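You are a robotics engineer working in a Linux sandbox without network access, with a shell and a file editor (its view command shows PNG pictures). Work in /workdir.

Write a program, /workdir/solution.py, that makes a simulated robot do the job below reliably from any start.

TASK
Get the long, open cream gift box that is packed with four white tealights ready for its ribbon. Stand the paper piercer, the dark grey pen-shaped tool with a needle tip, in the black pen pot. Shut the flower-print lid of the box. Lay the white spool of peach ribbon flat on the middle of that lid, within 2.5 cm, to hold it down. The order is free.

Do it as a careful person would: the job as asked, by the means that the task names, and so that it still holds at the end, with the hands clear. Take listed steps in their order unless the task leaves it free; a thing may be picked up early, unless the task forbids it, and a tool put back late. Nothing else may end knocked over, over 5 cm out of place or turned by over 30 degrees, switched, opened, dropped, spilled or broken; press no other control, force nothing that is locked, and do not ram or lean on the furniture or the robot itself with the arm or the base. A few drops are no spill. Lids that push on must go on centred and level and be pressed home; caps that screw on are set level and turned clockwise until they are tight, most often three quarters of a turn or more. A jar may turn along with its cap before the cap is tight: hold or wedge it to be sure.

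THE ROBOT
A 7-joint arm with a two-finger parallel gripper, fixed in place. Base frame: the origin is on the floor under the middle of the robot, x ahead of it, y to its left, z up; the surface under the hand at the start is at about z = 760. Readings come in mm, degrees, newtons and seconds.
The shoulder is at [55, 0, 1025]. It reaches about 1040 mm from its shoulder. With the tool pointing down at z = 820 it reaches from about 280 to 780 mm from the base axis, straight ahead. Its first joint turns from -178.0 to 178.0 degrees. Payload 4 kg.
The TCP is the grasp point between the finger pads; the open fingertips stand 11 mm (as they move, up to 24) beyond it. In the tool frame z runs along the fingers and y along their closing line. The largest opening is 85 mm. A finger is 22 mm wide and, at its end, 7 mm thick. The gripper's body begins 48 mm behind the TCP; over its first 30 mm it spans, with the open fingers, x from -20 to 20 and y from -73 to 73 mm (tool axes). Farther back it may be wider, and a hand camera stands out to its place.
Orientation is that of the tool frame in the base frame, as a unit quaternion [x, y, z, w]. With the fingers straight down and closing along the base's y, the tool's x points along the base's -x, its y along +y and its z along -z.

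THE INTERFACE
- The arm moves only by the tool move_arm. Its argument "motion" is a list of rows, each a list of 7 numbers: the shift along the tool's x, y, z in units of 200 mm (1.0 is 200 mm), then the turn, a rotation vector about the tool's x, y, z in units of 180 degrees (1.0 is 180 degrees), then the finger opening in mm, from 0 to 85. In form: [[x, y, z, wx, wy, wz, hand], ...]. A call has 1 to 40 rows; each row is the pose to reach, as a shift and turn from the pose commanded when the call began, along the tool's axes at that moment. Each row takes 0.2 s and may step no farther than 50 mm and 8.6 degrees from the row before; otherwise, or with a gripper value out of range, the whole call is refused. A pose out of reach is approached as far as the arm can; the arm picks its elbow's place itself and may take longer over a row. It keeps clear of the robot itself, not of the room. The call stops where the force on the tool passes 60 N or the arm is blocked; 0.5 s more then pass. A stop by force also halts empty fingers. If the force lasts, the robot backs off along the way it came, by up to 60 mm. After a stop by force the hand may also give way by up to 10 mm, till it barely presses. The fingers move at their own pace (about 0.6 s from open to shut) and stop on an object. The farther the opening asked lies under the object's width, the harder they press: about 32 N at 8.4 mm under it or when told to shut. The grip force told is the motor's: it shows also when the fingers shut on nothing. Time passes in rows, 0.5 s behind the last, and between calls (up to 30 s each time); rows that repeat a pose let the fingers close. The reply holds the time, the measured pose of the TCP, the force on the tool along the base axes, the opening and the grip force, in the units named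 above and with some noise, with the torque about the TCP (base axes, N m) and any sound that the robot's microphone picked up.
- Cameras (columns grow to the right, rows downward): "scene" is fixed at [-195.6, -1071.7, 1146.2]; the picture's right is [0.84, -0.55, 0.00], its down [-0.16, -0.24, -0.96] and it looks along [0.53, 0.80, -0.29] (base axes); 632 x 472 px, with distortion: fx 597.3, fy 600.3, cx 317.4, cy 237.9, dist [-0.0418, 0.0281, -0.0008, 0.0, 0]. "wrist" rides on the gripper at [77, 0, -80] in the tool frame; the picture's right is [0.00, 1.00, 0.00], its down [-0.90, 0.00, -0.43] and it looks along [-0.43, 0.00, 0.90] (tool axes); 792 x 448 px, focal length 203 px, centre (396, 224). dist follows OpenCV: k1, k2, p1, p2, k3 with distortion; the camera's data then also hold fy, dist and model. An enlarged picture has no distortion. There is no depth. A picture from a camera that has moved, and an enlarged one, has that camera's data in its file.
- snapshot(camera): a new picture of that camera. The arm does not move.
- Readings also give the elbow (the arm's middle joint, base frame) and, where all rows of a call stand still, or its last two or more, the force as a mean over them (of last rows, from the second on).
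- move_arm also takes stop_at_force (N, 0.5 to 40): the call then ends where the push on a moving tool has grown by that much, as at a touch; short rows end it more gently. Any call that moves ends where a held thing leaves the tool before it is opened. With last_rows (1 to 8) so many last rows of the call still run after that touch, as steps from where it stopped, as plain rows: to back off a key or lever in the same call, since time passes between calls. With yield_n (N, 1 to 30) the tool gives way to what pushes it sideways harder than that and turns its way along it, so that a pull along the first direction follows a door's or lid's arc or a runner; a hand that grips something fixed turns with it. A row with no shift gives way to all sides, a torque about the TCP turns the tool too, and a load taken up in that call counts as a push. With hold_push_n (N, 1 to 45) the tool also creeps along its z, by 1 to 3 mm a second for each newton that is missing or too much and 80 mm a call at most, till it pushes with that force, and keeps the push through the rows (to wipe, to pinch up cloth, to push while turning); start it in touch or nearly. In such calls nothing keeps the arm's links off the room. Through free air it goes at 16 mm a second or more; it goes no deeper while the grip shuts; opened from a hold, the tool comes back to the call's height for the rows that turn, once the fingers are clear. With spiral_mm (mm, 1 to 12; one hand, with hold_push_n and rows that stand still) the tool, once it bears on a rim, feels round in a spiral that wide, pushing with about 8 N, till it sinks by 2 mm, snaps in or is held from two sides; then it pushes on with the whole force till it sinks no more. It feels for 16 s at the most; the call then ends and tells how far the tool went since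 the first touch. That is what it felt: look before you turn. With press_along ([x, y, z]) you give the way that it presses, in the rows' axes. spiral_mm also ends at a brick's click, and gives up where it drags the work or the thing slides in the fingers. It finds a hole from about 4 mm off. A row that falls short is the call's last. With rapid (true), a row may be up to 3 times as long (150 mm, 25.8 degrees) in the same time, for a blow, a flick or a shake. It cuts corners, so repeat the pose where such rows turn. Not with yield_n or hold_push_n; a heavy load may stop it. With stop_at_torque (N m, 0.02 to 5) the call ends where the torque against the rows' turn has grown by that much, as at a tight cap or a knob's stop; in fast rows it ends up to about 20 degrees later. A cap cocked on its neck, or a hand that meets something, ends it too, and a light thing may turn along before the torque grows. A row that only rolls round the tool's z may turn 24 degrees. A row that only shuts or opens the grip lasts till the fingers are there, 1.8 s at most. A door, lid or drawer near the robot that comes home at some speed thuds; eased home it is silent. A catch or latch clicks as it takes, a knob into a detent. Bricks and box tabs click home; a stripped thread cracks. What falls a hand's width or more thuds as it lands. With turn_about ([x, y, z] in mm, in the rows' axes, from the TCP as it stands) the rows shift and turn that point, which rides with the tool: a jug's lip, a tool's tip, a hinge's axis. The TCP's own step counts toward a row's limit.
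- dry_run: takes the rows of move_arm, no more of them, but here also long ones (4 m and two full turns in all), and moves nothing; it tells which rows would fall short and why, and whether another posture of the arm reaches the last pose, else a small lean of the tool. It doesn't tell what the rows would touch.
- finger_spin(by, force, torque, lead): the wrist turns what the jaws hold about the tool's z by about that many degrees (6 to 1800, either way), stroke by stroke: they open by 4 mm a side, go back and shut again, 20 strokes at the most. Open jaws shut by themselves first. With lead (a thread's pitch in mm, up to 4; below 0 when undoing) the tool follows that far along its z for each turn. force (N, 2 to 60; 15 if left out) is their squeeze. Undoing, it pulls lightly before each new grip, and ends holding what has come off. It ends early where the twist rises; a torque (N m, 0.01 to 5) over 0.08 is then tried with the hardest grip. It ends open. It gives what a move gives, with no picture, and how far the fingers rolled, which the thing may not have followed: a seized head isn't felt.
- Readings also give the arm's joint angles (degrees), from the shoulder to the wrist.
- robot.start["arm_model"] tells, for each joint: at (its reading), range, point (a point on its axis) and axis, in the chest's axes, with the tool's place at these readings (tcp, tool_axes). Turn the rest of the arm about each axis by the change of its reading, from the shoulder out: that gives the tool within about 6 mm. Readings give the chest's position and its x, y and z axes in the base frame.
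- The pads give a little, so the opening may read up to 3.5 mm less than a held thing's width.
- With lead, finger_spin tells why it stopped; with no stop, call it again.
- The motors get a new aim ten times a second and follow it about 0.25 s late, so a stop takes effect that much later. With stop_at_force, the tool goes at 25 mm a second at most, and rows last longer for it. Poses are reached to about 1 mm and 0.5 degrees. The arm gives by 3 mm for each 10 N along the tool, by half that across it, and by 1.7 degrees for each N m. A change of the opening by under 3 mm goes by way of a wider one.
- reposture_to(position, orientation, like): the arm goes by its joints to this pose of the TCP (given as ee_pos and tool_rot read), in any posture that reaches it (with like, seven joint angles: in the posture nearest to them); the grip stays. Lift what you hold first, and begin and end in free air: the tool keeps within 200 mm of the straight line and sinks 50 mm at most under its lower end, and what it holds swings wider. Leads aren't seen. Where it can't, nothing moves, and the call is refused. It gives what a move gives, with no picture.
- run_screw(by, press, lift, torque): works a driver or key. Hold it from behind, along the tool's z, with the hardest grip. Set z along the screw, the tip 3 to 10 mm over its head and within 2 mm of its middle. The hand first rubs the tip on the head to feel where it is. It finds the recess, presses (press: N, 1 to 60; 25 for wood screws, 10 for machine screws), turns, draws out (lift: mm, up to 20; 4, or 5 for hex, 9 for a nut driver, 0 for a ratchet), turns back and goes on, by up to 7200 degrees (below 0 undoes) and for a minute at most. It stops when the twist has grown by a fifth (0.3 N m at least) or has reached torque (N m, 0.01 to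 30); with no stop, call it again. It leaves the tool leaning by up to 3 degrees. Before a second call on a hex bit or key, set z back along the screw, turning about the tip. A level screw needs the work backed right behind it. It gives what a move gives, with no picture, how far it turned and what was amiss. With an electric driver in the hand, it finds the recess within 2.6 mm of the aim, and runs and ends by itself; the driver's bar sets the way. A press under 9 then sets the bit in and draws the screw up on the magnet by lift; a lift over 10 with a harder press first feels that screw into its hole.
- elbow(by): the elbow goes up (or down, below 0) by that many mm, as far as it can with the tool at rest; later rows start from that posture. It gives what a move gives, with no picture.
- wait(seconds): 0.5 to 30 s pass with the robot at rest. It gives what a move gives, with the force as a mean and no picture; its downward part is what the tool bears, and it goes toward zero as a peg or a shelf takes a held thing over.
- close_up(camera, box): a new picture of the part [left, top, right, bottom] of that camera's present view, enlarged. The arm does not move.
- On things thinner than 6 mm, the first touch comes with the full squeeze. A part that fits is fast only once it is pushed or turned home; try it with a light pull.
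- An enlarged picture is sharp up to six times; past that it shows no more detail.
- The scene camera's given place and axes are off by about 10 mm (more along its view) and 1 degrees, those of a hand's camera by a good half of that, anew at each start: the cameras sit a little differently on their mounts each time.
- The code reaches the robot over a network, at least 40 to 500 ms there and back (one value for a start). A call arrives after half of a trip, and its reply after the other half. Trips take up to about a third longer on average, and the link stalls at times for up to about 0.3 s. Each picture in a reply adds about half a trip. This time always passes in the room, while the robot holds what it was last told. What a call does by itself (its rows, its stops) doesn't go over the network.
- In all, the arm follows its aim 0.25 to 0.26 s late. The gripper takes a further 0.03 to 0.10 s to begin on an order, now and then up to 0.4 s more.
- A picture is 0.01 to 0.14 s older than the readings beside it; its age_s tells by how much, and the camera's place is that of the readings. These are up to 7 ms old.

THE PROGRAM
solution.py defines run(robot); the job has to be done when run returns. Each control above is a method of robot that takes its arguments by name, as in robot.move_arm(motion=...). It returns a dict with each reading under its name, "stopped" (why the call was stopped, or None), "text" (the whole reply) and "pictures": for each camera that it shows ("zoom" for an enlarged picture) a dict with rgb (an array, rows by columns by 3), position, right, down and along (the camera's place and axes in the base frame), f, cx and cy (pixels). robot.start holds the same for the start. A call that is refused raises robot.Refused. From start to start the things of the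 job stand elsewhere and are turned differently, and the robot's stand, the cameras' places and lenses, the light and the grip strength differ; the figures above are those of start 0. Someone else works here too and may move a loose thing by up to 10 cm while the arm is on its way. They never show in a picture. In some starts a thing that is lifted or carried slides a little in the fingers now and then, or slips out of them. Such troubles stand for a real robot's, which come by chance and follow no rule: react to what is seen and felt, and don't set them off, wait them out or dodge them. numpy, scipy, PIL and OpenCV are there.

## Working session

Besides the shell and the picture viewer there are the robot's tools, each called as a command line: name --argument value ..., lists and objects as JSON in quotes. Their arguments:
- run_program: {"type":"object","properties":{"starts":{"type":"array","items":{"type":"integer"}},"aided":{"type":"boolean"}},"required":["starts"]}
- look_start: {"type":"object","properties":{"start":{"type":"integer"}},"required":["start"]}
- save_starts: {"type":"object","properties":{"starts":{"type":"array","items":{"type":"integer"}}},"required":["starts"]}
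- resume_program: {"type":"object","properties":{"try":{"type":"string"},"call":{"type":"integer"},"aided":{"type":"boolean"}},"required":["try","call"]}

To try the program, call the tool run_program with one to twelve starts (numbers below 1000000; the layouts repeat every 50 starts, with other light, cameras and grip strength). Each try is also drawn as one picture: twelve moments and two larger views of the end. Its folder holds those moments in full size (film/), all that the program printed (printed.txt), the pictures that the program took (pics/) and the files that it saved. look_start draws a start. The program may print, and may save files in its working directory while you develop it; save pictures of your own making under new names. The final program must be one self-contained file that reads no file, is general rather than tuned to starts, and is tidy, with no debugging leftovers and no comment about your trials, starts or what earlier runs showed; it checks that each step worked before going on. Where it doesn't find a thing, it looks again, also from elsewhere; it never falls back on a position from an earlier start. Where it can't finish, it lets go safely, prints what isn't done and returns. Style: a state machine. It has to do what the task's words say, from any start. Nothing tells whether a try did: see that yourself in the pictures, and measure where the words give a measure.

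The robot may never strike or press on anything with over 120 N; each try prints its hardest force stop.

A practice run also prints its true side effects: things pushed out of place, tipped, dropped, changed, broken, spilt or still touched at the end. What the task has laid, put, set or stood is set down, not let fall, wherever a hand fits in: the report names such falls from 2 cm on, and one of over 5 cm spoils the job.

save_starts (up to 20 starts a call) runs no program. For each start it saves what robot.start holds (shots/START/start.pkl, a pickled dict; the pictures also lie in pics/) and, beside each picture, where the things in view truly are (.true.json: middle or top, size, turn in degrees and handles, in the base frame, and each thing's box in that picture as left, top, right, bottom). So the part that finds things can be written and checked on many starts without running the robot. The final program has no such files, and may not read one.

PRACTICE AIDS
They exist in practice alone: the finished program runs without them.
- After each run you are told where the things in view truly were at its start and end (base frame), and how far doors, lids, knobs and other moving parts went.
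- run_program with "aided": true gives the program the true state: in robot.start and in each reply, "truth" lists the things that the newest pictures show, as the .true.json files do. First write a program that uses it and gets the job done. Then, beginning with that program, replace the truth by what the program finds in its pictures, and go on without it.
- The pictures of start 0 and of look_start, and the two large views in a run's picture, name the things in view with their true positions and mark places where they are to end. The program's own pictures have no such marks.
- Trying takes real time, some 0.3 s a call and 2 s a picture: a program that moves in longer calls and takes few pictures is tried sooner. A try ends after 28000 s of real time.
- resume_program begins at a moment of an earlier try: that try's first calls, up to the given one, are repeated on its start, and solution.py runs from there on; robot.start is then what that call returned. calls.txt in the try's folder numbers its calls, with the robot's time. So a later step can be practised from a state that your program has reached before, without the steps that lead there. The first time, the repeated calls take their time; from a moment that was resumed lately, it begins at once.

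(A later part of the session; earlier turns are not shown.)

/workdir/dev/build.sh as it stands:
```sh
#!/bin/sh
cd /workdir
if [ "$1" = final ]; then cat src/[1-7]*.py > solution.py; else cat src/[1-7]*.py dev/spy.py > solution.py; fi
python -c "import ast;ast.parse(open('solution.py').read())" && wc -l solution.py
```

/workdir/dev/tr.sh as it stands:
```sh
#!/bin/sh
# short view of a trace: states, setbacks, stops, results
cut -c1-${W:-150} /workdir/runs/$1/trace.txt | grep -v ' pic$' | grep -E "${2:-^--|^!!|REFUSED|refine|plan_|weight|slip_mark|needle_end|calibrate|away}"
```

run_program --starts '[138,163,118,171,152,114,156,154,167,172]'

```text
start 138: the program ran to its end; ended at 329 s after 138 calls; force stops 0; side effects: none; picture: runs/080_start138/film.png
truly, at the start (base frame, mm): paper piercer middle [682.0, -266.0, 770.0], turned -64.0 degrees; pen pot top [455.0, -538.0, 764.0], turned -169.0 degrees; flowered gift box lid middle [617.0, -207.0, 806.0], turned to 110.0 degrees (shut 0.0, open 135.0); peach ribbon spool middle [781.0, -180.0, 771.0], turned -8.0 degrees; tealight middle [580.0, -156.0, 773.0], turned -90.0 degrees; tealight middle [587.0, -193.0, 773.0], turned -23.0 degrees; flowered gift box middle [591.0, -212.0, 774.0], turned -79.0 degrees; tealight middle [595.0, -231.0, 773.0], turned 44.0 degrees; chipboard tag middle [565.0, 100.0, 761.0], turned -82.0 degrees; tealight middle [602.0, -268.0, 773.0], turned 111.0 degrees; chipboard tag middle [640.0, 110.0, 761.0], turned -96.0 degrees; bead pot lid middle [760.0, -43.0, 784.0], turned -90.0 degrees; bead pot middle [763.0, -43.0, 773.0], turned -90.0 degrees; chipboard tag middle [715.0, 90.0, 761.0], turned -78.0 degrees; grid pad middle [670.0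, -298.0, 762.0], turned -90.0 degrees
truly, at the end (base frame, mm): paper piercer middle [436.0, -555.0, 829.0], turned -144.0 degrees; pen pot top [455.0, -538.0, 764.0], turned -169.0 degrees; flowered gift box lid middle [589.0, -213.0, 784.0], turned to -0.0 degrees (shut 0.0, open 135.0); peach ribbon spool middle [592.0, -214.0, 791.0], turned -68.0 degrees; ribbon middle [590.0, -214.0, 791.0], its own corners [[557.0, -212.0, 796.0], [557.0, -212.0, 787.0], [583.0, -250.0, 787.0], [583.0, -250.0, 796.0]], 14% lying open; flowered gift box middle [591.0, -212.0, 774.0], turned -79.0 degrees; grid pad middle [670.0, -298.0, 762.0], turned -90.0 degrees; pencil middle [465.0, -508.0, 849.0], turned -107.0 degrees; bone folder middle [629.0, -407.0, 768.0], turned -148.0 degrees; pen middle [435.0, -517.0, 835.0], turned -49.0 degrees; chipboard tag middle [565.0, 100.0, 761.0], turned -82.0 degrees; bead pot lid middle [760.0, -43.0, 784.0], turned -90.0 degrees; finished gift middle [746.0, -342.0, 782.0], turned -132.0 degrees; marker pen middle [472.0, -537.0, 831.0], turned -63.0 degrees; pen middle [427.0, -542.0, 835.0], turned 13.0 degrees; bead pot middle [763.0, -43.0, 773.0], turned -90.0 degrees
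truly, parts that move: flowered gift box lid turns from 0 (shut) to 135 (open) degrees: 110 at the start, -0 to 110 on the way, -0 at the end
The box is ready for its ribbon.

start 163: the program ran to its end; ended at 304 s after 137 calls; force stops 0; side effects: none; picture: runs/080_start163/film.png
truly, at the start (base frame, mm): paper piercer middle [365.0, -600.0, 772.0], turned -109.0 degrees; pen pot top [214.0, -444.0, 764.0], turned -13.0 degrees; flowered gift box lid middle [360.0, -512.0, 808.0], turned to 110.0 degrees (shut 0.0, open 135.0); peach ribbon spool middle [515.0, -438.0, 767.0], turned 54.0 degrees; chipboard tag middle [541.0, -258.0, 761.0], turned -127.0 degrees; pencil middle [235.0, -420.0, 849.0], turned -132.0 degrees; pen middle [206.0, -417.0, 835.0], turned -77.0 degrees; pen middle [241.0, -451.0, 835.0], turned 169.0 degrees; chipboard tag middle [601.0, -304.0, 761.0], turned -141.0 degrees; tealight middle [371.0, -450.0, 776.0], turned -135.0 degrees; marker pen middle [198.0, -438.0, 831.0], turned 94.0 degrees; ribbon middle [517.0, -440.0, 767.0], its own corners [[532.0, -467.0, 771.0], [533.0, -467.0, 762.0], [553.0, -430.0, 762.0], [555.0, -430.0, 771.0]], 20% lying open; pen middle [223.0, -471.0, 835.0], turned 107.0 degrees; pencil middle [192.0, -468.0, 849.0], turned 49.0 degrees; tealight middle [349.0, -481.0, 775.0], turned -68.0 degrees; pen pot middle [214.0, -444.0, 809.0], turned -13.0 degrees
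truly, at the end (base frame, mm): paper piercer middle [237.0, -437.0, 829.0], turned 7.0 degrees; pen pot top [214.0, -444.0, 764.0], turned -13.0 degrees; flowered gift box lid middle [314.0, -496.0, 784.0], turned to -0.0 degrees (shut 0.0, open 135.0); peach ribbon spool middle [318.0, -502.0, 791.0], turned -40.0 degrees; pencil middle [235.0, -420.0, 849.0], turned -132.0 degrees; pen middle [241.0, -451.0, 835.0], turned 169.0 degrees; pen middle [206.0, -417.0, 835.0], turned -77.0 degrees; pencil middle [192.0, -468.0, 849.0], turned 49.0 degrees; pen middle [223.0, -471.0, 835.0], turned 107.0 degrees; marker pen middle [198.0, -438.0, 831.0], turned 94.0 degrees; pen pot middle [214.0, -444.0, 809.0], turned -13.0 degrees; ribbon middle [315.0, -502.0, 791.0], its own corners [[288.0, -517.0, 796.0], [289.0, -518.0, 787.0], [311.0, -548.0, 790.0], [303.0, -552.0, 793.0]], 30% lying open; flowered gift box middle [316.0, -497.0, 774.0], turned -121.0 degrees; grid pad middle [318.0, -614.0, 762.0], turned -133.0 degrees; chipboard tag middle [541.0, -258.0, 761.0], turned -127.0 degrees; bead pot lid middle [578.0, -496.0, 784.0], turned -135.0 degrees
truly, parts that move: flowered gift box lid turns from 0 (shut) to 135 (open) degrees: 110 at the start, -0 to 110 on the way, -0 at the end; green gift box lid turns from 0 (shut) to 135 (open) degrees: -0 at the start, -0 to -0 on the way, -0 at the end; punch lever turns from 0 (shut) to 20 (open) degrees: -0 at the start, -0 to -0 on the way, -0 at the end
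The box is ready for its ribbon.

start 118: the program ran to its end; ended at 306 s after 135 calls; force stops 0; side effects: none; picture: runs/080_start118/film.png
truly, at the start (base frame, mm): paper piercer middle [682.0, -166.0, 770.0], turned -64.0 degrees; pen pot top [370.0, -498.0, 764.0], turned 24.0 degrees; flowered gift box lid middle [617.0, -107.0, 806.0], turned to 110.0 degrees (shut 0.0, open 135.0); peach ribbon spool middle [720.0, -60.0, 771.0], turned -90.0 degrees; chipboard tag middle [565.0, 200.0, 761.0], turned -82.0 degrees; chipboard tag middle [640.0, 210.0, 761.0], turned -96.0 degrees; tealight middle [580.0, -56.0, 773.0], turned -90.0 degrees; tealight middle [588.0, -93.0, 773.0], turned -23.0 degrees; chipboard tag middle [715.0, 190.0, 761.0], turned -78.0 degrees; score board middle [600.0, 404.0, 767.0], turned -90.0 degrees; flowered gift box middle [591.0, -112.0, 774.0], turned -79.0 degrees; tealight middle [595.0, -131.0, 773.0], turned 44.0 degrees; bead pot lid middle [760.0, 57.0, 784.0], turned -90.0 degrees; bead pot middle [763.0, 57.0, 773.0], turned -90.0 degrees
truly, at the end (base frame, mm): paper piercer middle [393.0, -499.0, 829.0], turned 6.0 degrees; pen pot top [370.0, -498.0, 764.0], turned 24.0 degrees; flowered gift box lid middle [589.0, -113.0, 784.0], turned to -0.0 degrees (shut 0.0, open 135.0); peach ribbon spool middle [592.0, -111.0, 791.0], turned -120.0 degrees; ribbon middle [590.0, -110.0, 791.0], its own corners [[572.0, -83.0, 796.0], [572.0, -83.0, 787.0], [558.0, -127.0, 787.0], [558.0, -127.0, 796.0]], 14% lying open; flowered gift box middle [591.0, -112.0, 774.0], turned -79.0 degrees; grid pad middle [670.0, -198.0, 762.0], turned -90.0 degrees; bone folder middle [629.0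, -307.0, 768.0], turned -148.0 degrees; finished gift middle [746.0, -242.0, 782.0], turned -132.0 degrees; bead pot lid middle [760.0, 57.0, 784.0], turned -90.0 degrees; bead pot middle [763.0, 57.0, 773.0], turned -90.0 degrees; chipboard tag middle [565.0, 200.0, 761.0], turned -82.0 degrees; pencil middle [373.0, -466.0, 849.0], turned -96.0 degrees
truly, parts that move: flowered gift box lid turns from 0 (shut) to 135 (open) degrees: 110 at the start, -0 to 110 on the way, -0 at the end; green gift box lid turns from 0 (shut) to 135 (open) degrees: -0 at the start, -0 to -0 on the way, -0 at the end
The box is ready for its ribbon.

start 171: the program ran to its end; ended at 344 s after 139 calls; force stops 0; side effects: none; picture: runs/080_start171/film.png
truly, at the start (base frame, mm): paper piercer middle [732.0, -216.0, 770.0], turned -64.0 degrees; pen pot top [380.0, -501.0, 764.0], turned -96.0 degrees; flowered gift box lid middle [667.0, -157.0, 806.0], turned to 110.0 degrees (shut 0.0, open 135.0); peach ribbon spool middle [824.0, -114.0, 771.0], turned -4.0 degrees; chipboard tag middle [615.0, 150.0, 761.0], turned -82.0 degrees; score board middle [650.0, 354.0, 767.0], turned -90.0 degrees; chipboard tag middle [690.0, 160.0, 761.0], turned -96.0 degrees; chipboard tag middle [765.0, 140.0, 761.0], turned -78.0 degrees; chipboard tag middle [790.0, 280.0, 761.0], turned -94.0 degrees; piercing mat middle [640.0, 530.0, 764.0], turned -86.0 degrees
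truly, at the end (base frame, mm): paper piercer middle [365.0, -520.0, 829.0], turned -117.0 degrees; pen pot top [380.0, -501.0, 764.0], turned -96.0 degrees; flowered gift box lid middle [639.0, -163.0, 784.0], turned to -0.0 degrees (shut 0.0, open 135.0); peach ribbon spool middle [641.0, -163.0, 791.0], turned -44.0 degrees; ribbon middle [641.0, -164.0, 791.0], its own corners [[609.0, -176.0, 796.0], [609.0, -176.0, 787.0], [649.0, -200.0, 787.0], [649.0, -200.0, 796.0]], 14% lying open; flowered gift box middle [641.0, -162.0, 774.0], turned -79.0 degrees; grid pad middle [720.0, -248.0, 762.0], turned -90.0 degrees; bone folder middle [679.0, -357.0, 768.0], turned -148.0 degrees; chipboard tag middle [615.0, 150.0, 761.0], turned -82.0 degrees; pencil middle [354.0, -483.0, 849.0], turned -34.0 degrees; pen middle [406.0, -491.0, 835.0], turned -160.0 degrees; marker pen middle [384.0, -485.0, 831.0], turned 10.0 degrees; bead pot lid middle [810.0, 7.0, 784.0], turned -90.0 degrees
truly, parts that move: flowered gift box lid turns from 0 (shut) to 135 (open) degrees: 110 at the start, -0 to 110 on the way, -0 at the end; green gift box lid turns from 0 (shut) to 135 (open) degrees: -0 at the start, -0 to -0 on the way, -0 at the end
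The box is ready for its ribbon.

start 152: the program ran to its end; ended at 295 s after 141 calls; force stops 0; side effects: none; picture: runs/080_start152/film.png
truly, at the start (base frame, mm): paper piercer middle [782.0, -266.0, 770.0], turned -64.0 degrees; pen pot top [497.0, -639.0, 764.0], turned 78.0 degrees; flowered gift box lid middle [717.0, -207.0, 806.0], turned to 110.0 degrees (shut 0.0, open 135.0); peach ribbon spool middle [884.0, -129.0, 771.0], turned 180.0 degrees; pencil middle [473.0, -618.0, 849.0], turned -41.0 degrees; pen middle [503.0, -612.0, 835.0], turned -100.0 degrees; pen middle [470.0, -647.0, 835.0], turned 14.0 degrees; pen middle [524.0, -629.0, 835.0], turned -162.0 degrees; marker pen middle [491.0, -655.0, 831.0], turned -175.0 degrees; pencil middle [521.0, -660.0, 849.0], turned 141.0 degrees; pen pot middle [497.0, -639.0, 809.0], turned 78.0 degrees
truly, at the end (base frame, mm): paper piercer middle [512.0, -621.0, 829.0], turned 54.0 degrees; pen pot top [497.0, -639.0, 764.0], turned 78.0 degrees; flowered gift box lid middle [689.0, -213.0, 784.0], turned to -0.0 degrees (shut 0.0, open 135.0); peach ribbon spool middle [693.0, -213.0, 791.0], turned -161.0 degrees; ribbon middle [691.0, -212.0, 791.0], its own corners [[696.0, -179.0, 796.0], [696.0, -179.0, 787.0], [657.0, -203.0, 787.0], [657.0, -202.0, 796.0]], 13% lying open; flowered gift box middle [691.0, -212.0, 774.0], turned -79.0 degrees; grid pad middle [770.0, -298.0, 762.0], turned -90.0 degrees; chipboard tag middle [665.0, 100.0, 761.0], turned -82.0 degrees
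truly, parts that move: flowered gift box lid turns from 0 (shut) to 135 (open) degrees: 110 at the start, -0 to 110 on the way, -0 at the end; green gift box lid turns from 0 (shut) to 135 (open) degrees: -0 at the start, -0 to -0 on the way, -0 at the end
The box is ready for its ribbon.

start 114: the program ran to its end; ended at 316 s after 142 calls; force stops 0; side effects: none; picture: runs/080_start114/film.png
truly, at the start (base frame, mm): paper piercer middle [401.0, -706.0, 770.0], turned -109.0 degrees; pen pot top [216.0, -534.0, 764.0], turned 78.0 degrees; flowered gift box lid middle [396.0, -618.0, 806.0], turned to 110.0 degrees (shut 0.0, open 135.0); peach ribbon spool middle [502.0, -658.0, 771.0], turned -135.0 degrees; pencil middle [192.0, -513.0, 849.0], turned -41.0 degrees; pen middle [189.0, -542.0, 835.0], turned 14.0 degrees; pen middle [223.0, -507.0, 835.0], turned -100.0 degrees; marker pen middle [210.0, -550.0, 831.0], turned -176.0 degrees; pen pot middle [216.0, -534.0, 809.0], turned 78.0 degrees; pencil middle [240.0, -555.0, 849.0], turned 140.0 degrees; pen middle [243.0, -524.0, 835.0], turned -162.0 degrees
truly, at the end (base frame, mm): paper piercer middle [230.0, -515.0, 829.0], turned 65.0 degrees; pen pot top [216.0, -534.0, 764.0], turned 78.0 degrees; flowered gift box lid middle [372.0, -602.0, 784.0], turned to -0.0 degrees (shut 0.0, open 135.0); peach ribbon spool middle [375.0, -603.0, 791.0], turned 176.0 degrees; pencil middle [192.0, -513.0, 849.0], turned -41.0 degrees; pen middle [223.0, -507.0, 835.0], turned -100.0 degrees; pen middle [243.0, -524.0, 834.0], turned -163.0 degrees; pencil middle [240.0, -555.0, 849.0], turned 140.0 degrees; pen middle [189.0, -542.0, 835.0], turned 14.0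 degrees; marker pen middle [210.0, -550.0, 831.0], turned -175.0 degrees; pen pot middle [216.0, -534.0, 809.0], turned 78.0 degrees; ribbon middle [375.0, -601.0, 791.0], its own corners [[391.0, -573.0, 796.0], [391.0, -573.0, 787.0], [346.0, -580.0, 787.0], [346.0, -579.0, 796.0]], 14% lying open; flowered gift box middle [374.0, -603.0, 774.0], turned -124.0 degrees; chipboard tag middle [576.0, -364.0, 761.0], turned -127.0 degrees
truly, parts that move: flowered gift box lid turns from 0 (shut) to 135 (open) degrees: 110 at the start, -0 to 110 on the way, -0 at the end; green gift box lid turns from 0 (shut) to 135 (open) degrees: -0 at the start, -0 to -0 on the way, -0 at the end
The box is ready for its ribbon.

start 156: the program ran to its end; ended at 332 s after 135 calls; force stops 0; side effects: none; picture: runs/080_start156/film.png
truly, at the start (base frame, mm): paper piercer middle [330.0, -635.0, 770.0], turned -109.0 degrees; pen pot top [120.0, -371.0, 764.0], turned -140.0 degrees; flowered gift box lid middle [325.0, -547.0, 806.0], turned to 110.0 degrees (shut 0.0, open 135.0); peach ribbon spool middle [453.0, -579.0, 771.0], turned -45.0 degrees; pencil middle [125.0, -403.0, 849.0], turned 101.0 degrees; pen middle [146.0, -382.0, 835.0], turned 156.0 degrees; pencil middle [114.0, -340.0, 849.0], turned -78.0 degrees; pen middle [97.0, -389.0, 835.0], turned 42.0 degrees; marker pen middle [134.0, -362.0, 831.0], turned -34.0 degrees; pen middle [92.0, -362.0, 835.0], turned -20.0 degrees; pen pot middle [120.0, -371.0, 809.0], turned -140.0 degrees; tealight middle [314.0, -517.0, 773.0], turned -68.0 degrees; tealight middle [336.0, -485.0, 773.0], turned -135.0 degrees; flowered gift box middle [303.0, -532.0, 774.0],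 turned -124.0 degrees; tealight middle [293.0, -548.0, 773.0], turned -1.0 degrees; tealight middle [271.0, -579.0, 773.0], turned 66.0 degrees
truly, at the end (base frame, mm): paper piercer middle [106.0, -353.0, 828.0], turned 117.0 degrees; pen pot top [119.0, -371.0, 764.0], turned -140.0 degrees; flowered gift box lid middle [302.0, -531.0, 784.0], turned to -0.0 degrees (shut 0.0, open 135.0); peach ribbon spool middle [304.0, -534.0, 791.0], turned -144.0 degrees; pencil middle [125.0, -403.0, 849.0], turned 101.0 degrees; pen middle [146.0, -382.0, 835.0], turned 156.0 degrees; pencil middle [113.0, -340.0, 849.0], turned -78.0 degrees; marker pen middle [134.0, -362.0, 831.0], turned -34.0 degrees; pen middle [97.0, -389.0, 835.0], turned 42.0 degrees; pen middle [92.0, -362.0, 835.0], turned -20.0 degrees; pen pot middle [119.0, -371.0, 809.0], turned -140.0 degrees; ribbon middle [302.0, -532.0, 791.0], its own corners [[297.0, -500.0, 796.0], [297.0, -500.0, 787.0], [267.0, -534.0, 787.0], [266.0, -534.0, 796.0]], 13% lying open; flowered gift box middle [304.0, -533.0, 774.0], turned -124.0 degrees; grid pad middle [298.0, -649.0, 762.0], turned -135.0 degrees; bone folder middle [193.0, -697.0, 768.0], turned 167.0 degrees; chipboard tag middle [506.0, -293.0, 761.0], turned -127.0 degrees
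truly, parts that move: flowered gift box lid turns from 0 (shut) to 135 (open) degrees: 110 at the start, -0 to 110 on the way, -0 at the end; green gift box lid turns from 0 (shut) to 135 (open) degrees: -0 at the start, -0 to -0 on the way, -0 at the end
The box is ready for its ribbon.

start 154: the program ran to its end; ended at 342 s after 141 calls; force stops 0; side effects: none; picture: runs/080_start154/film.png
truly, at the start (base frame, mm): paper piercer middle [365.0, -600.0, 770.0], turned -109.0 degrees; pen pot top [202.0, -361.0, 764.0], turned -80.0 degrees; flowered gift box lid middle [361.0, -512.0, 806.0], turned to 110.0 degrees (shut 0.0, open 135.0); peach ribbon spool middle [467.0, -551.0, 771.0], turned -135.0 degrees; chipboard tag middle [541.0, -258.0, 761.0], turned -127.0 degrees; chipboard tag middle [601.0, -304.0, 761.0], turned -141.0 degrees; pencil middle [232.0, -372.0, 849.0], turned 161.0 degrees; pen middle [224.0, -344.0, 835.0], turned -144.0 degrees; tealight middle [371.0, -450.0, 773.0], turned -135.0 degrees; chipboard tag middle [640.0, -371.0, 761.0], turned -123.0 degrees; marker pen middle [201.0, -345.0, 831.0], turned 27.0 degrees; pen middle [206.0, -389.0, 835.0], turned 102.0 degrees; bead pot lid middle [578.0, -496.0, 784.0], turned -135.0 degrees; tealight middle [350.0, -481.0, 773.0], turned -68.0 degrees; pencil middle [171.0, -351.0, 849.0], turned -18.0 degrees; bead pot middle [580.0, -498.0, 773.0], turned -135.0 degrees
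truly, at the end (base frame, mm): paper piercer middle [192.0, -384.0, 829.0], turned -118.0 degrees; pen pot top [202.0, -361.0, 764.0], turned -80.0 degrees; flowered gift box lid middle [337.0, -496.0, 784.0], turned to -0.0 degrees (shut 0.0, open 135.0); peach ribbon spool middle [339.0, -498.0, 791.0], turned 155.0 degrees; pencil middle [232.0, -372.0, 849.0], turned 161.0 degrees; pen middle [206.0, -389.0, 835.0], turned 102.0 degrees; pencil middle [171.0, -351.0, 849.0], turned -18.0 degrees; pen middle [224.0, -344.0, 835.0], turned -144.0 degrees; pen middle [180.0, -381.0, 835.0], turned 40.0 degrees; marker pen middle [201.0, -345.0, 831.0], turned 27.0 degrees; pen pot middle [202.0, -361.0, 809.0], turned -80.0 degrees; ribbon middle [339.0, -495.0, 791.0], its own corners [[365.0, -476.0, 796.0], [365.0, -476.0, 787.0], [320.0, -466.0, 787.0], [320.0, -466.0, 796.0]], 14% lying open; flowered gift box middle [339.0, -497.0, 774.0], turned -124.0 degrees; grid pad middle [334.0, -614.0, 762.0], turned -135.0 degrees; bone folder middle [228.0, -661.0, 768.0], turned 167.0 degrees; finished gift middle [357.0, -699.0, 782.0], turned -177.0 degrees
truly, parts that move: flowered gift box lid turns from 0 (shut) to 135 (open) degrees: 110 at the start, -0 to 110 on the way, -0 at the end; green gift box lid turns from 0 (shut) to 135 (open) degrees: -0 at the start, -0 to -0 on the way, -0 at the end
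The box is ready for its ribbon.

start 167: the program ran to its end; ended at 599 s after 270 calls; force stops 0; side effects: none; picture: runs/080_start167/film.png
truly, at the start (base frame, mm): paper piercer middle [330.0, -706.0, 770.0], turned -109.0 degrees; pen pot top [64.0, -508.0, 764.0], turned 81.0 degrees; flowered gift box lid middle [325.0, -618.0, 806.0], turned to 110.0 degrees (shut 0.0, open 135.0); peach ribbon spool middle [431.0, -658.0, 771.0], turned -135.0 degrees; pen middle [91.0, -497.0, 835.0], turned -159.0 degrees; pencil middle [90.0, -528.0, 849.0], turned 143.0 degrees; pen middle [70.0, -481.0, 835.0], turned -97.0 degrees; pencil middle [39.0, -489.0, 849.0], turned -38.0 degrees; marker pen middle [60.0, -524.0, 831.0], turned -172.0 degrees; pen middle [38.0, -518.0, 835.0], turned 17.0 degrees; tealight middle [336.0, -556.0, 773.0], turned -135.0 degrees; pen pot middle [64.0, -508.0, 809.0], turned 81.0 degrees; tealight middle [314.0, -587.0, 773.0], turned -68.0 degrees; flowered gift box middle [303.0, -603.0, 774.0], turned -124.0 degrees; tealight middle [293.0, -619.0, 773.0], turned -1.0 degrees; tealight middle [271.0, -650.0, 773.0], turned 66.0 degrees
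truly, at the end (base frame, mm): paper piercer middle [79.0, -491.0, 828.0], turned 59.0 degrees; pen pot top [64.0, -508.0, 764.0], turned 81.0 degrees; flowered gift box lid middle [302.0, -602.0, 784.0], turned to -0.0 degrees (shut 0.0, open 135.0); peach ribbon spool middle [304.0, -605.0, 791.0], turned 175.0 degrees; pencil middle [90.0, -528.0, 849.0], turned 144.0 degrees; pen middle [91.0, -497.0, 835.0], turned -159.0 degrees; pen middle [70.0, -481.0, 835.0], turned -97.0 degrees; pencil middle [39.0, -488.0, 849.0], turned -38.0 degrees; marker pen middle [60.0, -524.0, 831.0], turned -172.0 degrees; pen middle [38.0, -518.0, 835.0], turned 16.0 degrees; pen pot middle [64.0, -508.0, 809.0], turned 81.0 degrees; ribbon middle [304.0, -603.0, 791.0], its own corners [[321.0, -575.0, 796.0], [321.0, -575.0, 787.0], [276.0, -581.0, 787.0], [276.0, -581.0, 796.0]], 15% lying open; flowered gift box middle [303.0, -603.0, 774.0], turned -124.0 degrees; grid pad middle [298.0, -720.0, 762.0], turned -135.0 degrees; chipboard tag middle [506.0, -364.0, 761.0], turned -127.0 degrees
truly, parts that move: flowered gift box lid turns from 0 (shut) to 135 (open) degrees: 110 at the start, -0 to 110 on the way, -0 at the end; punch lever turns from 0 (shut) to 20 (open) degrees: -0 at the start, -0 to -0 on the way, -0 at the end; press crank turns from 0 (shut) to 360 (open) degrees: -0 at the start, -0 to -0 on the way, -0 at the end; press bed slides from 0 (shut) to 230 (open) mm: -0 at the start, -0 to -0 on the way, -0 at the end; green gift box lid turns from 0 (shut) to 135 (open) degrees: -0 at the start, -0 to -0 on the way, -0 at the end
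While standing the piercer in the pot: what was held slipped out.
While standing the piercer in the pot: what was held slipped out.
While standing the piercer in the pot: what was held slipped out.
While standing the piercer in the pot: what was held slipped out.
While standing the piercer in the pot: what was held slipped out.
The box is ready for its ribbon.

start 172: the program ran to its end; ended at 374 s after 181 calls; force stops 0; side effects: none; picture: runs/080_start172/film.png
truly, at the start (base frame, mm): paper piercer middle [732.0, -266.0, 770.0], turned -64.0 degrees; pen pot top [493.0, -578.0, 764.0], turned -69.0 degrees; flowered gift box lid middle [667.0, -207.0, 806.0], turned to 110.0 degrees (shut 0.0, open 135.0); peach ribbon spool middle [828.0, -175.0, 771.0], turned -96.0 degrees; chipboard tag middle [615.0, 100.0, 761.0], turned -82.0 degrees; chipboard tag middle [690.0, 110.0, 761.0], turned -96.0 degrees
truly, at the end (base frame, mm): paper piercer middle [489.0, -605.0, 830.0], turned -95.0 degrees; pen pot top [493.0, -578.0, 764.0], turned -69.0 degrees; flowered gift box lid middle [639.0, -213.0, 784.0], turned to -0.0 degrees (shut 0.0, open 135.0); peach ribbon spool middle [641.0, -214.0, 791.0], turned -156.0 degrees; ribbon middle [639.0, -212.0, 791.0], its own corners [[641.0, -179.0, 796.0], [641.0, -179.0, 787.0], [604.0, -207.0, 787.0], [604.0, -207.0, 796.0]], 14% lying open; flowered gift box middle [641.0, -212.0, 774.0], turned -79.0 degrees; grid pad middle [720.0, -298.0, 762.0], turned -90.0 degrees; chipboard tag middle [615.0, 100.0, 761.0], turned -82.0 degrees; bone folder middle [679.0, -407.0, 768.0], turned -148.0 degrees
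truly, parts that move: flowered gift box lid turns from 0 (shut) to 135 (open) degrees: 110 at the start, -0 to 110 on the way, -0 at the end; green gift box lid turns from 0 (shut) to 135 (open) degrees: -0 at the start, -0 to -0 on the way, -0 at the end
While standing the piercer in the pot: what was held slipped out.
While standing the piercer in the pot: what was held slipped out.
The box is ready for its ribbon.
```

```bash
cd /workdir && sh dev/build.sh final && cp solution.py dev/final_081.py && awk 'length>120{print FILENAME": "FNR": "length}' solution.py; python -m pyflakes solution.py 2>&1 | head -5; python - <<'EOF'
import ast,re
s=open('/workdir/solution.py').read(); t=ast.parse(s)
names=set()
for n in ast.walk(t):
    if isinstance(n,(ast.FunctionDef,ast.ClassDef)): names.add(n.name)
for n in t.body:
    if isinstance(n,ast.Assign):
        for x in ast.walk(n.targets[0]):
            if isinstance(x,ast.Name): names.add(x.id)
print('used once:',[n for n in names if len(re.findall(r'\b'+n+r'\b',s))<2 and not n.startswith('__')])
print(re.findall(r'.*(?:open\(|pickle|truth|imwrite|trial|debug).*',s))
EOF
sed -n '/^def piercer_radius/,/^@dataclass(frozen/p' src/5_pot.py; cat runs/080_start167/printed.txt; sh dev/tr.sh 080_start167 '^--|^!!' | tr '\n' ' '
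```

```text
1882 solution.py
python3.13: No module named pyflakes
used once: []
['    def likenesses(trial):', '        placed = points @ turn([0, 1, 0], trial.slope) @ turn(UP, -trial.heading) + trial.foot']
def piercer_radius(from_needle):
    return np.interp(from_needle, [0, 21, 22, 45], [0.5, 0.5, 3, PIERCER_RADIUS])


class PotRoom:
    """How much room the pens and the wall leave on the way down to each millimetre of the pot."""
    HALF, HEIGHT = 90, 220

    def __init__(self, pot, pens):
        self.pot, self.pens = pot, pens
        flat = grid(np.zeros(3), self.HALF, 1).astype(np.float32)
        self.room = np.empty((self.HEIGHT, *flat.shape[:2]), np.float32)
        for z in range(self.HEIGHT):
            room = np.hypot(norm(flat) - POT_RADIUS + 1, max(z - POT_HEIGHT + 2, 0)) - 2
            self.room[z] = np.min([room, *(pen.gap(flat + UP * z) for pen in pens)], axis=0)
        self.room = np.minimum.accumulate(self.room[::-1])[::-1]

    def at(self, offsets):
        """The room at those offsets from the middle of the pot's foot."""
        cells = np.rint(offsets).astype(np.int32) + [self.HALF, self.HALF, 0]
        x, y, z = np.moveaxis(np.clip(cells, 0, np.array(self.room.shape[::-1]) - 1), -1, 0)
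        return self.room[z, y, x]

    def landing(self, spots, toward):
        """The room that the pens leave a piercer which lands under those spots and tips that way to the rim."""
        feet = spots * [1, 1, 0] + UP * POT_FLOOR
        ahead = feet @ toward
        to_rim = np.sqrt(ahead ** 2 - norm(feet[:, :2]) ** 2 + (POT_RADIUS - PIERCER_RADIUS) ** 2) - ahead
        leans = UP + np.multiply.outer(np.outer(to_rim / POT_HEIGHT, [0.3, 0.65, 1.0]), toward)
        stations = np.arange(5.0, PIERCER_LENGTH, 20.0)
        swept = feet[:, None, None] + leans[:, :, None] * stations[:, None]
        gaps = np.min([np.full(swept.shape[:-1], 20.0), *(pen.gap(swept) for pen in self.pens)], axis=0)
        return (gaps - piercer_radius(stations)).min(axis=(1, 2))


@dataclass(frozen=True)
While standing the piercer in the pot: what was held slipped out.
While standing the piercer in the pot: what was held slipped out.
While standing the piercer in the pot: what was held slipped out.
While standing the piercer in the pot: what was held slipped out.
While standing the piercer in the pot: what was held slipped out.
The box is ready for its ribbon.
-- survey  -- shut_lid  -- check_lid  -- measure_pot  -- find_piercer  -- shift_piercer  -- find_piercer  -- take_piercer  !! SETBACK what was held slipped out -- recover  -- measure_pot  -- find_piercer  -- shift_piercer  -- find_piercer  -- take_piercer  !! SETBACK what was held slipped out -- recover  -- measure_pot  -- find_piercer  -- take_piercer  !! SETBACK what was held slipped out -- recover  -- measure_pot  -- find_piercer  -- shift_piercer  !! SETBACK what was held slipped out -- recover  -- measure_pot  -- find_piercer  -- take_piercer  !! SETBACK what was held slipped out -- recover  -- measure_pot  -- find_piercer  --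 take_piercer  -- stand_piercer  -- check_pot  -- find_spool  -- take_spool  -- bring_spool  -- lay_spool <gift box/shut_box [303.8, -604.3, 765.0] h55.3 L0.76> -- check_spool  
```

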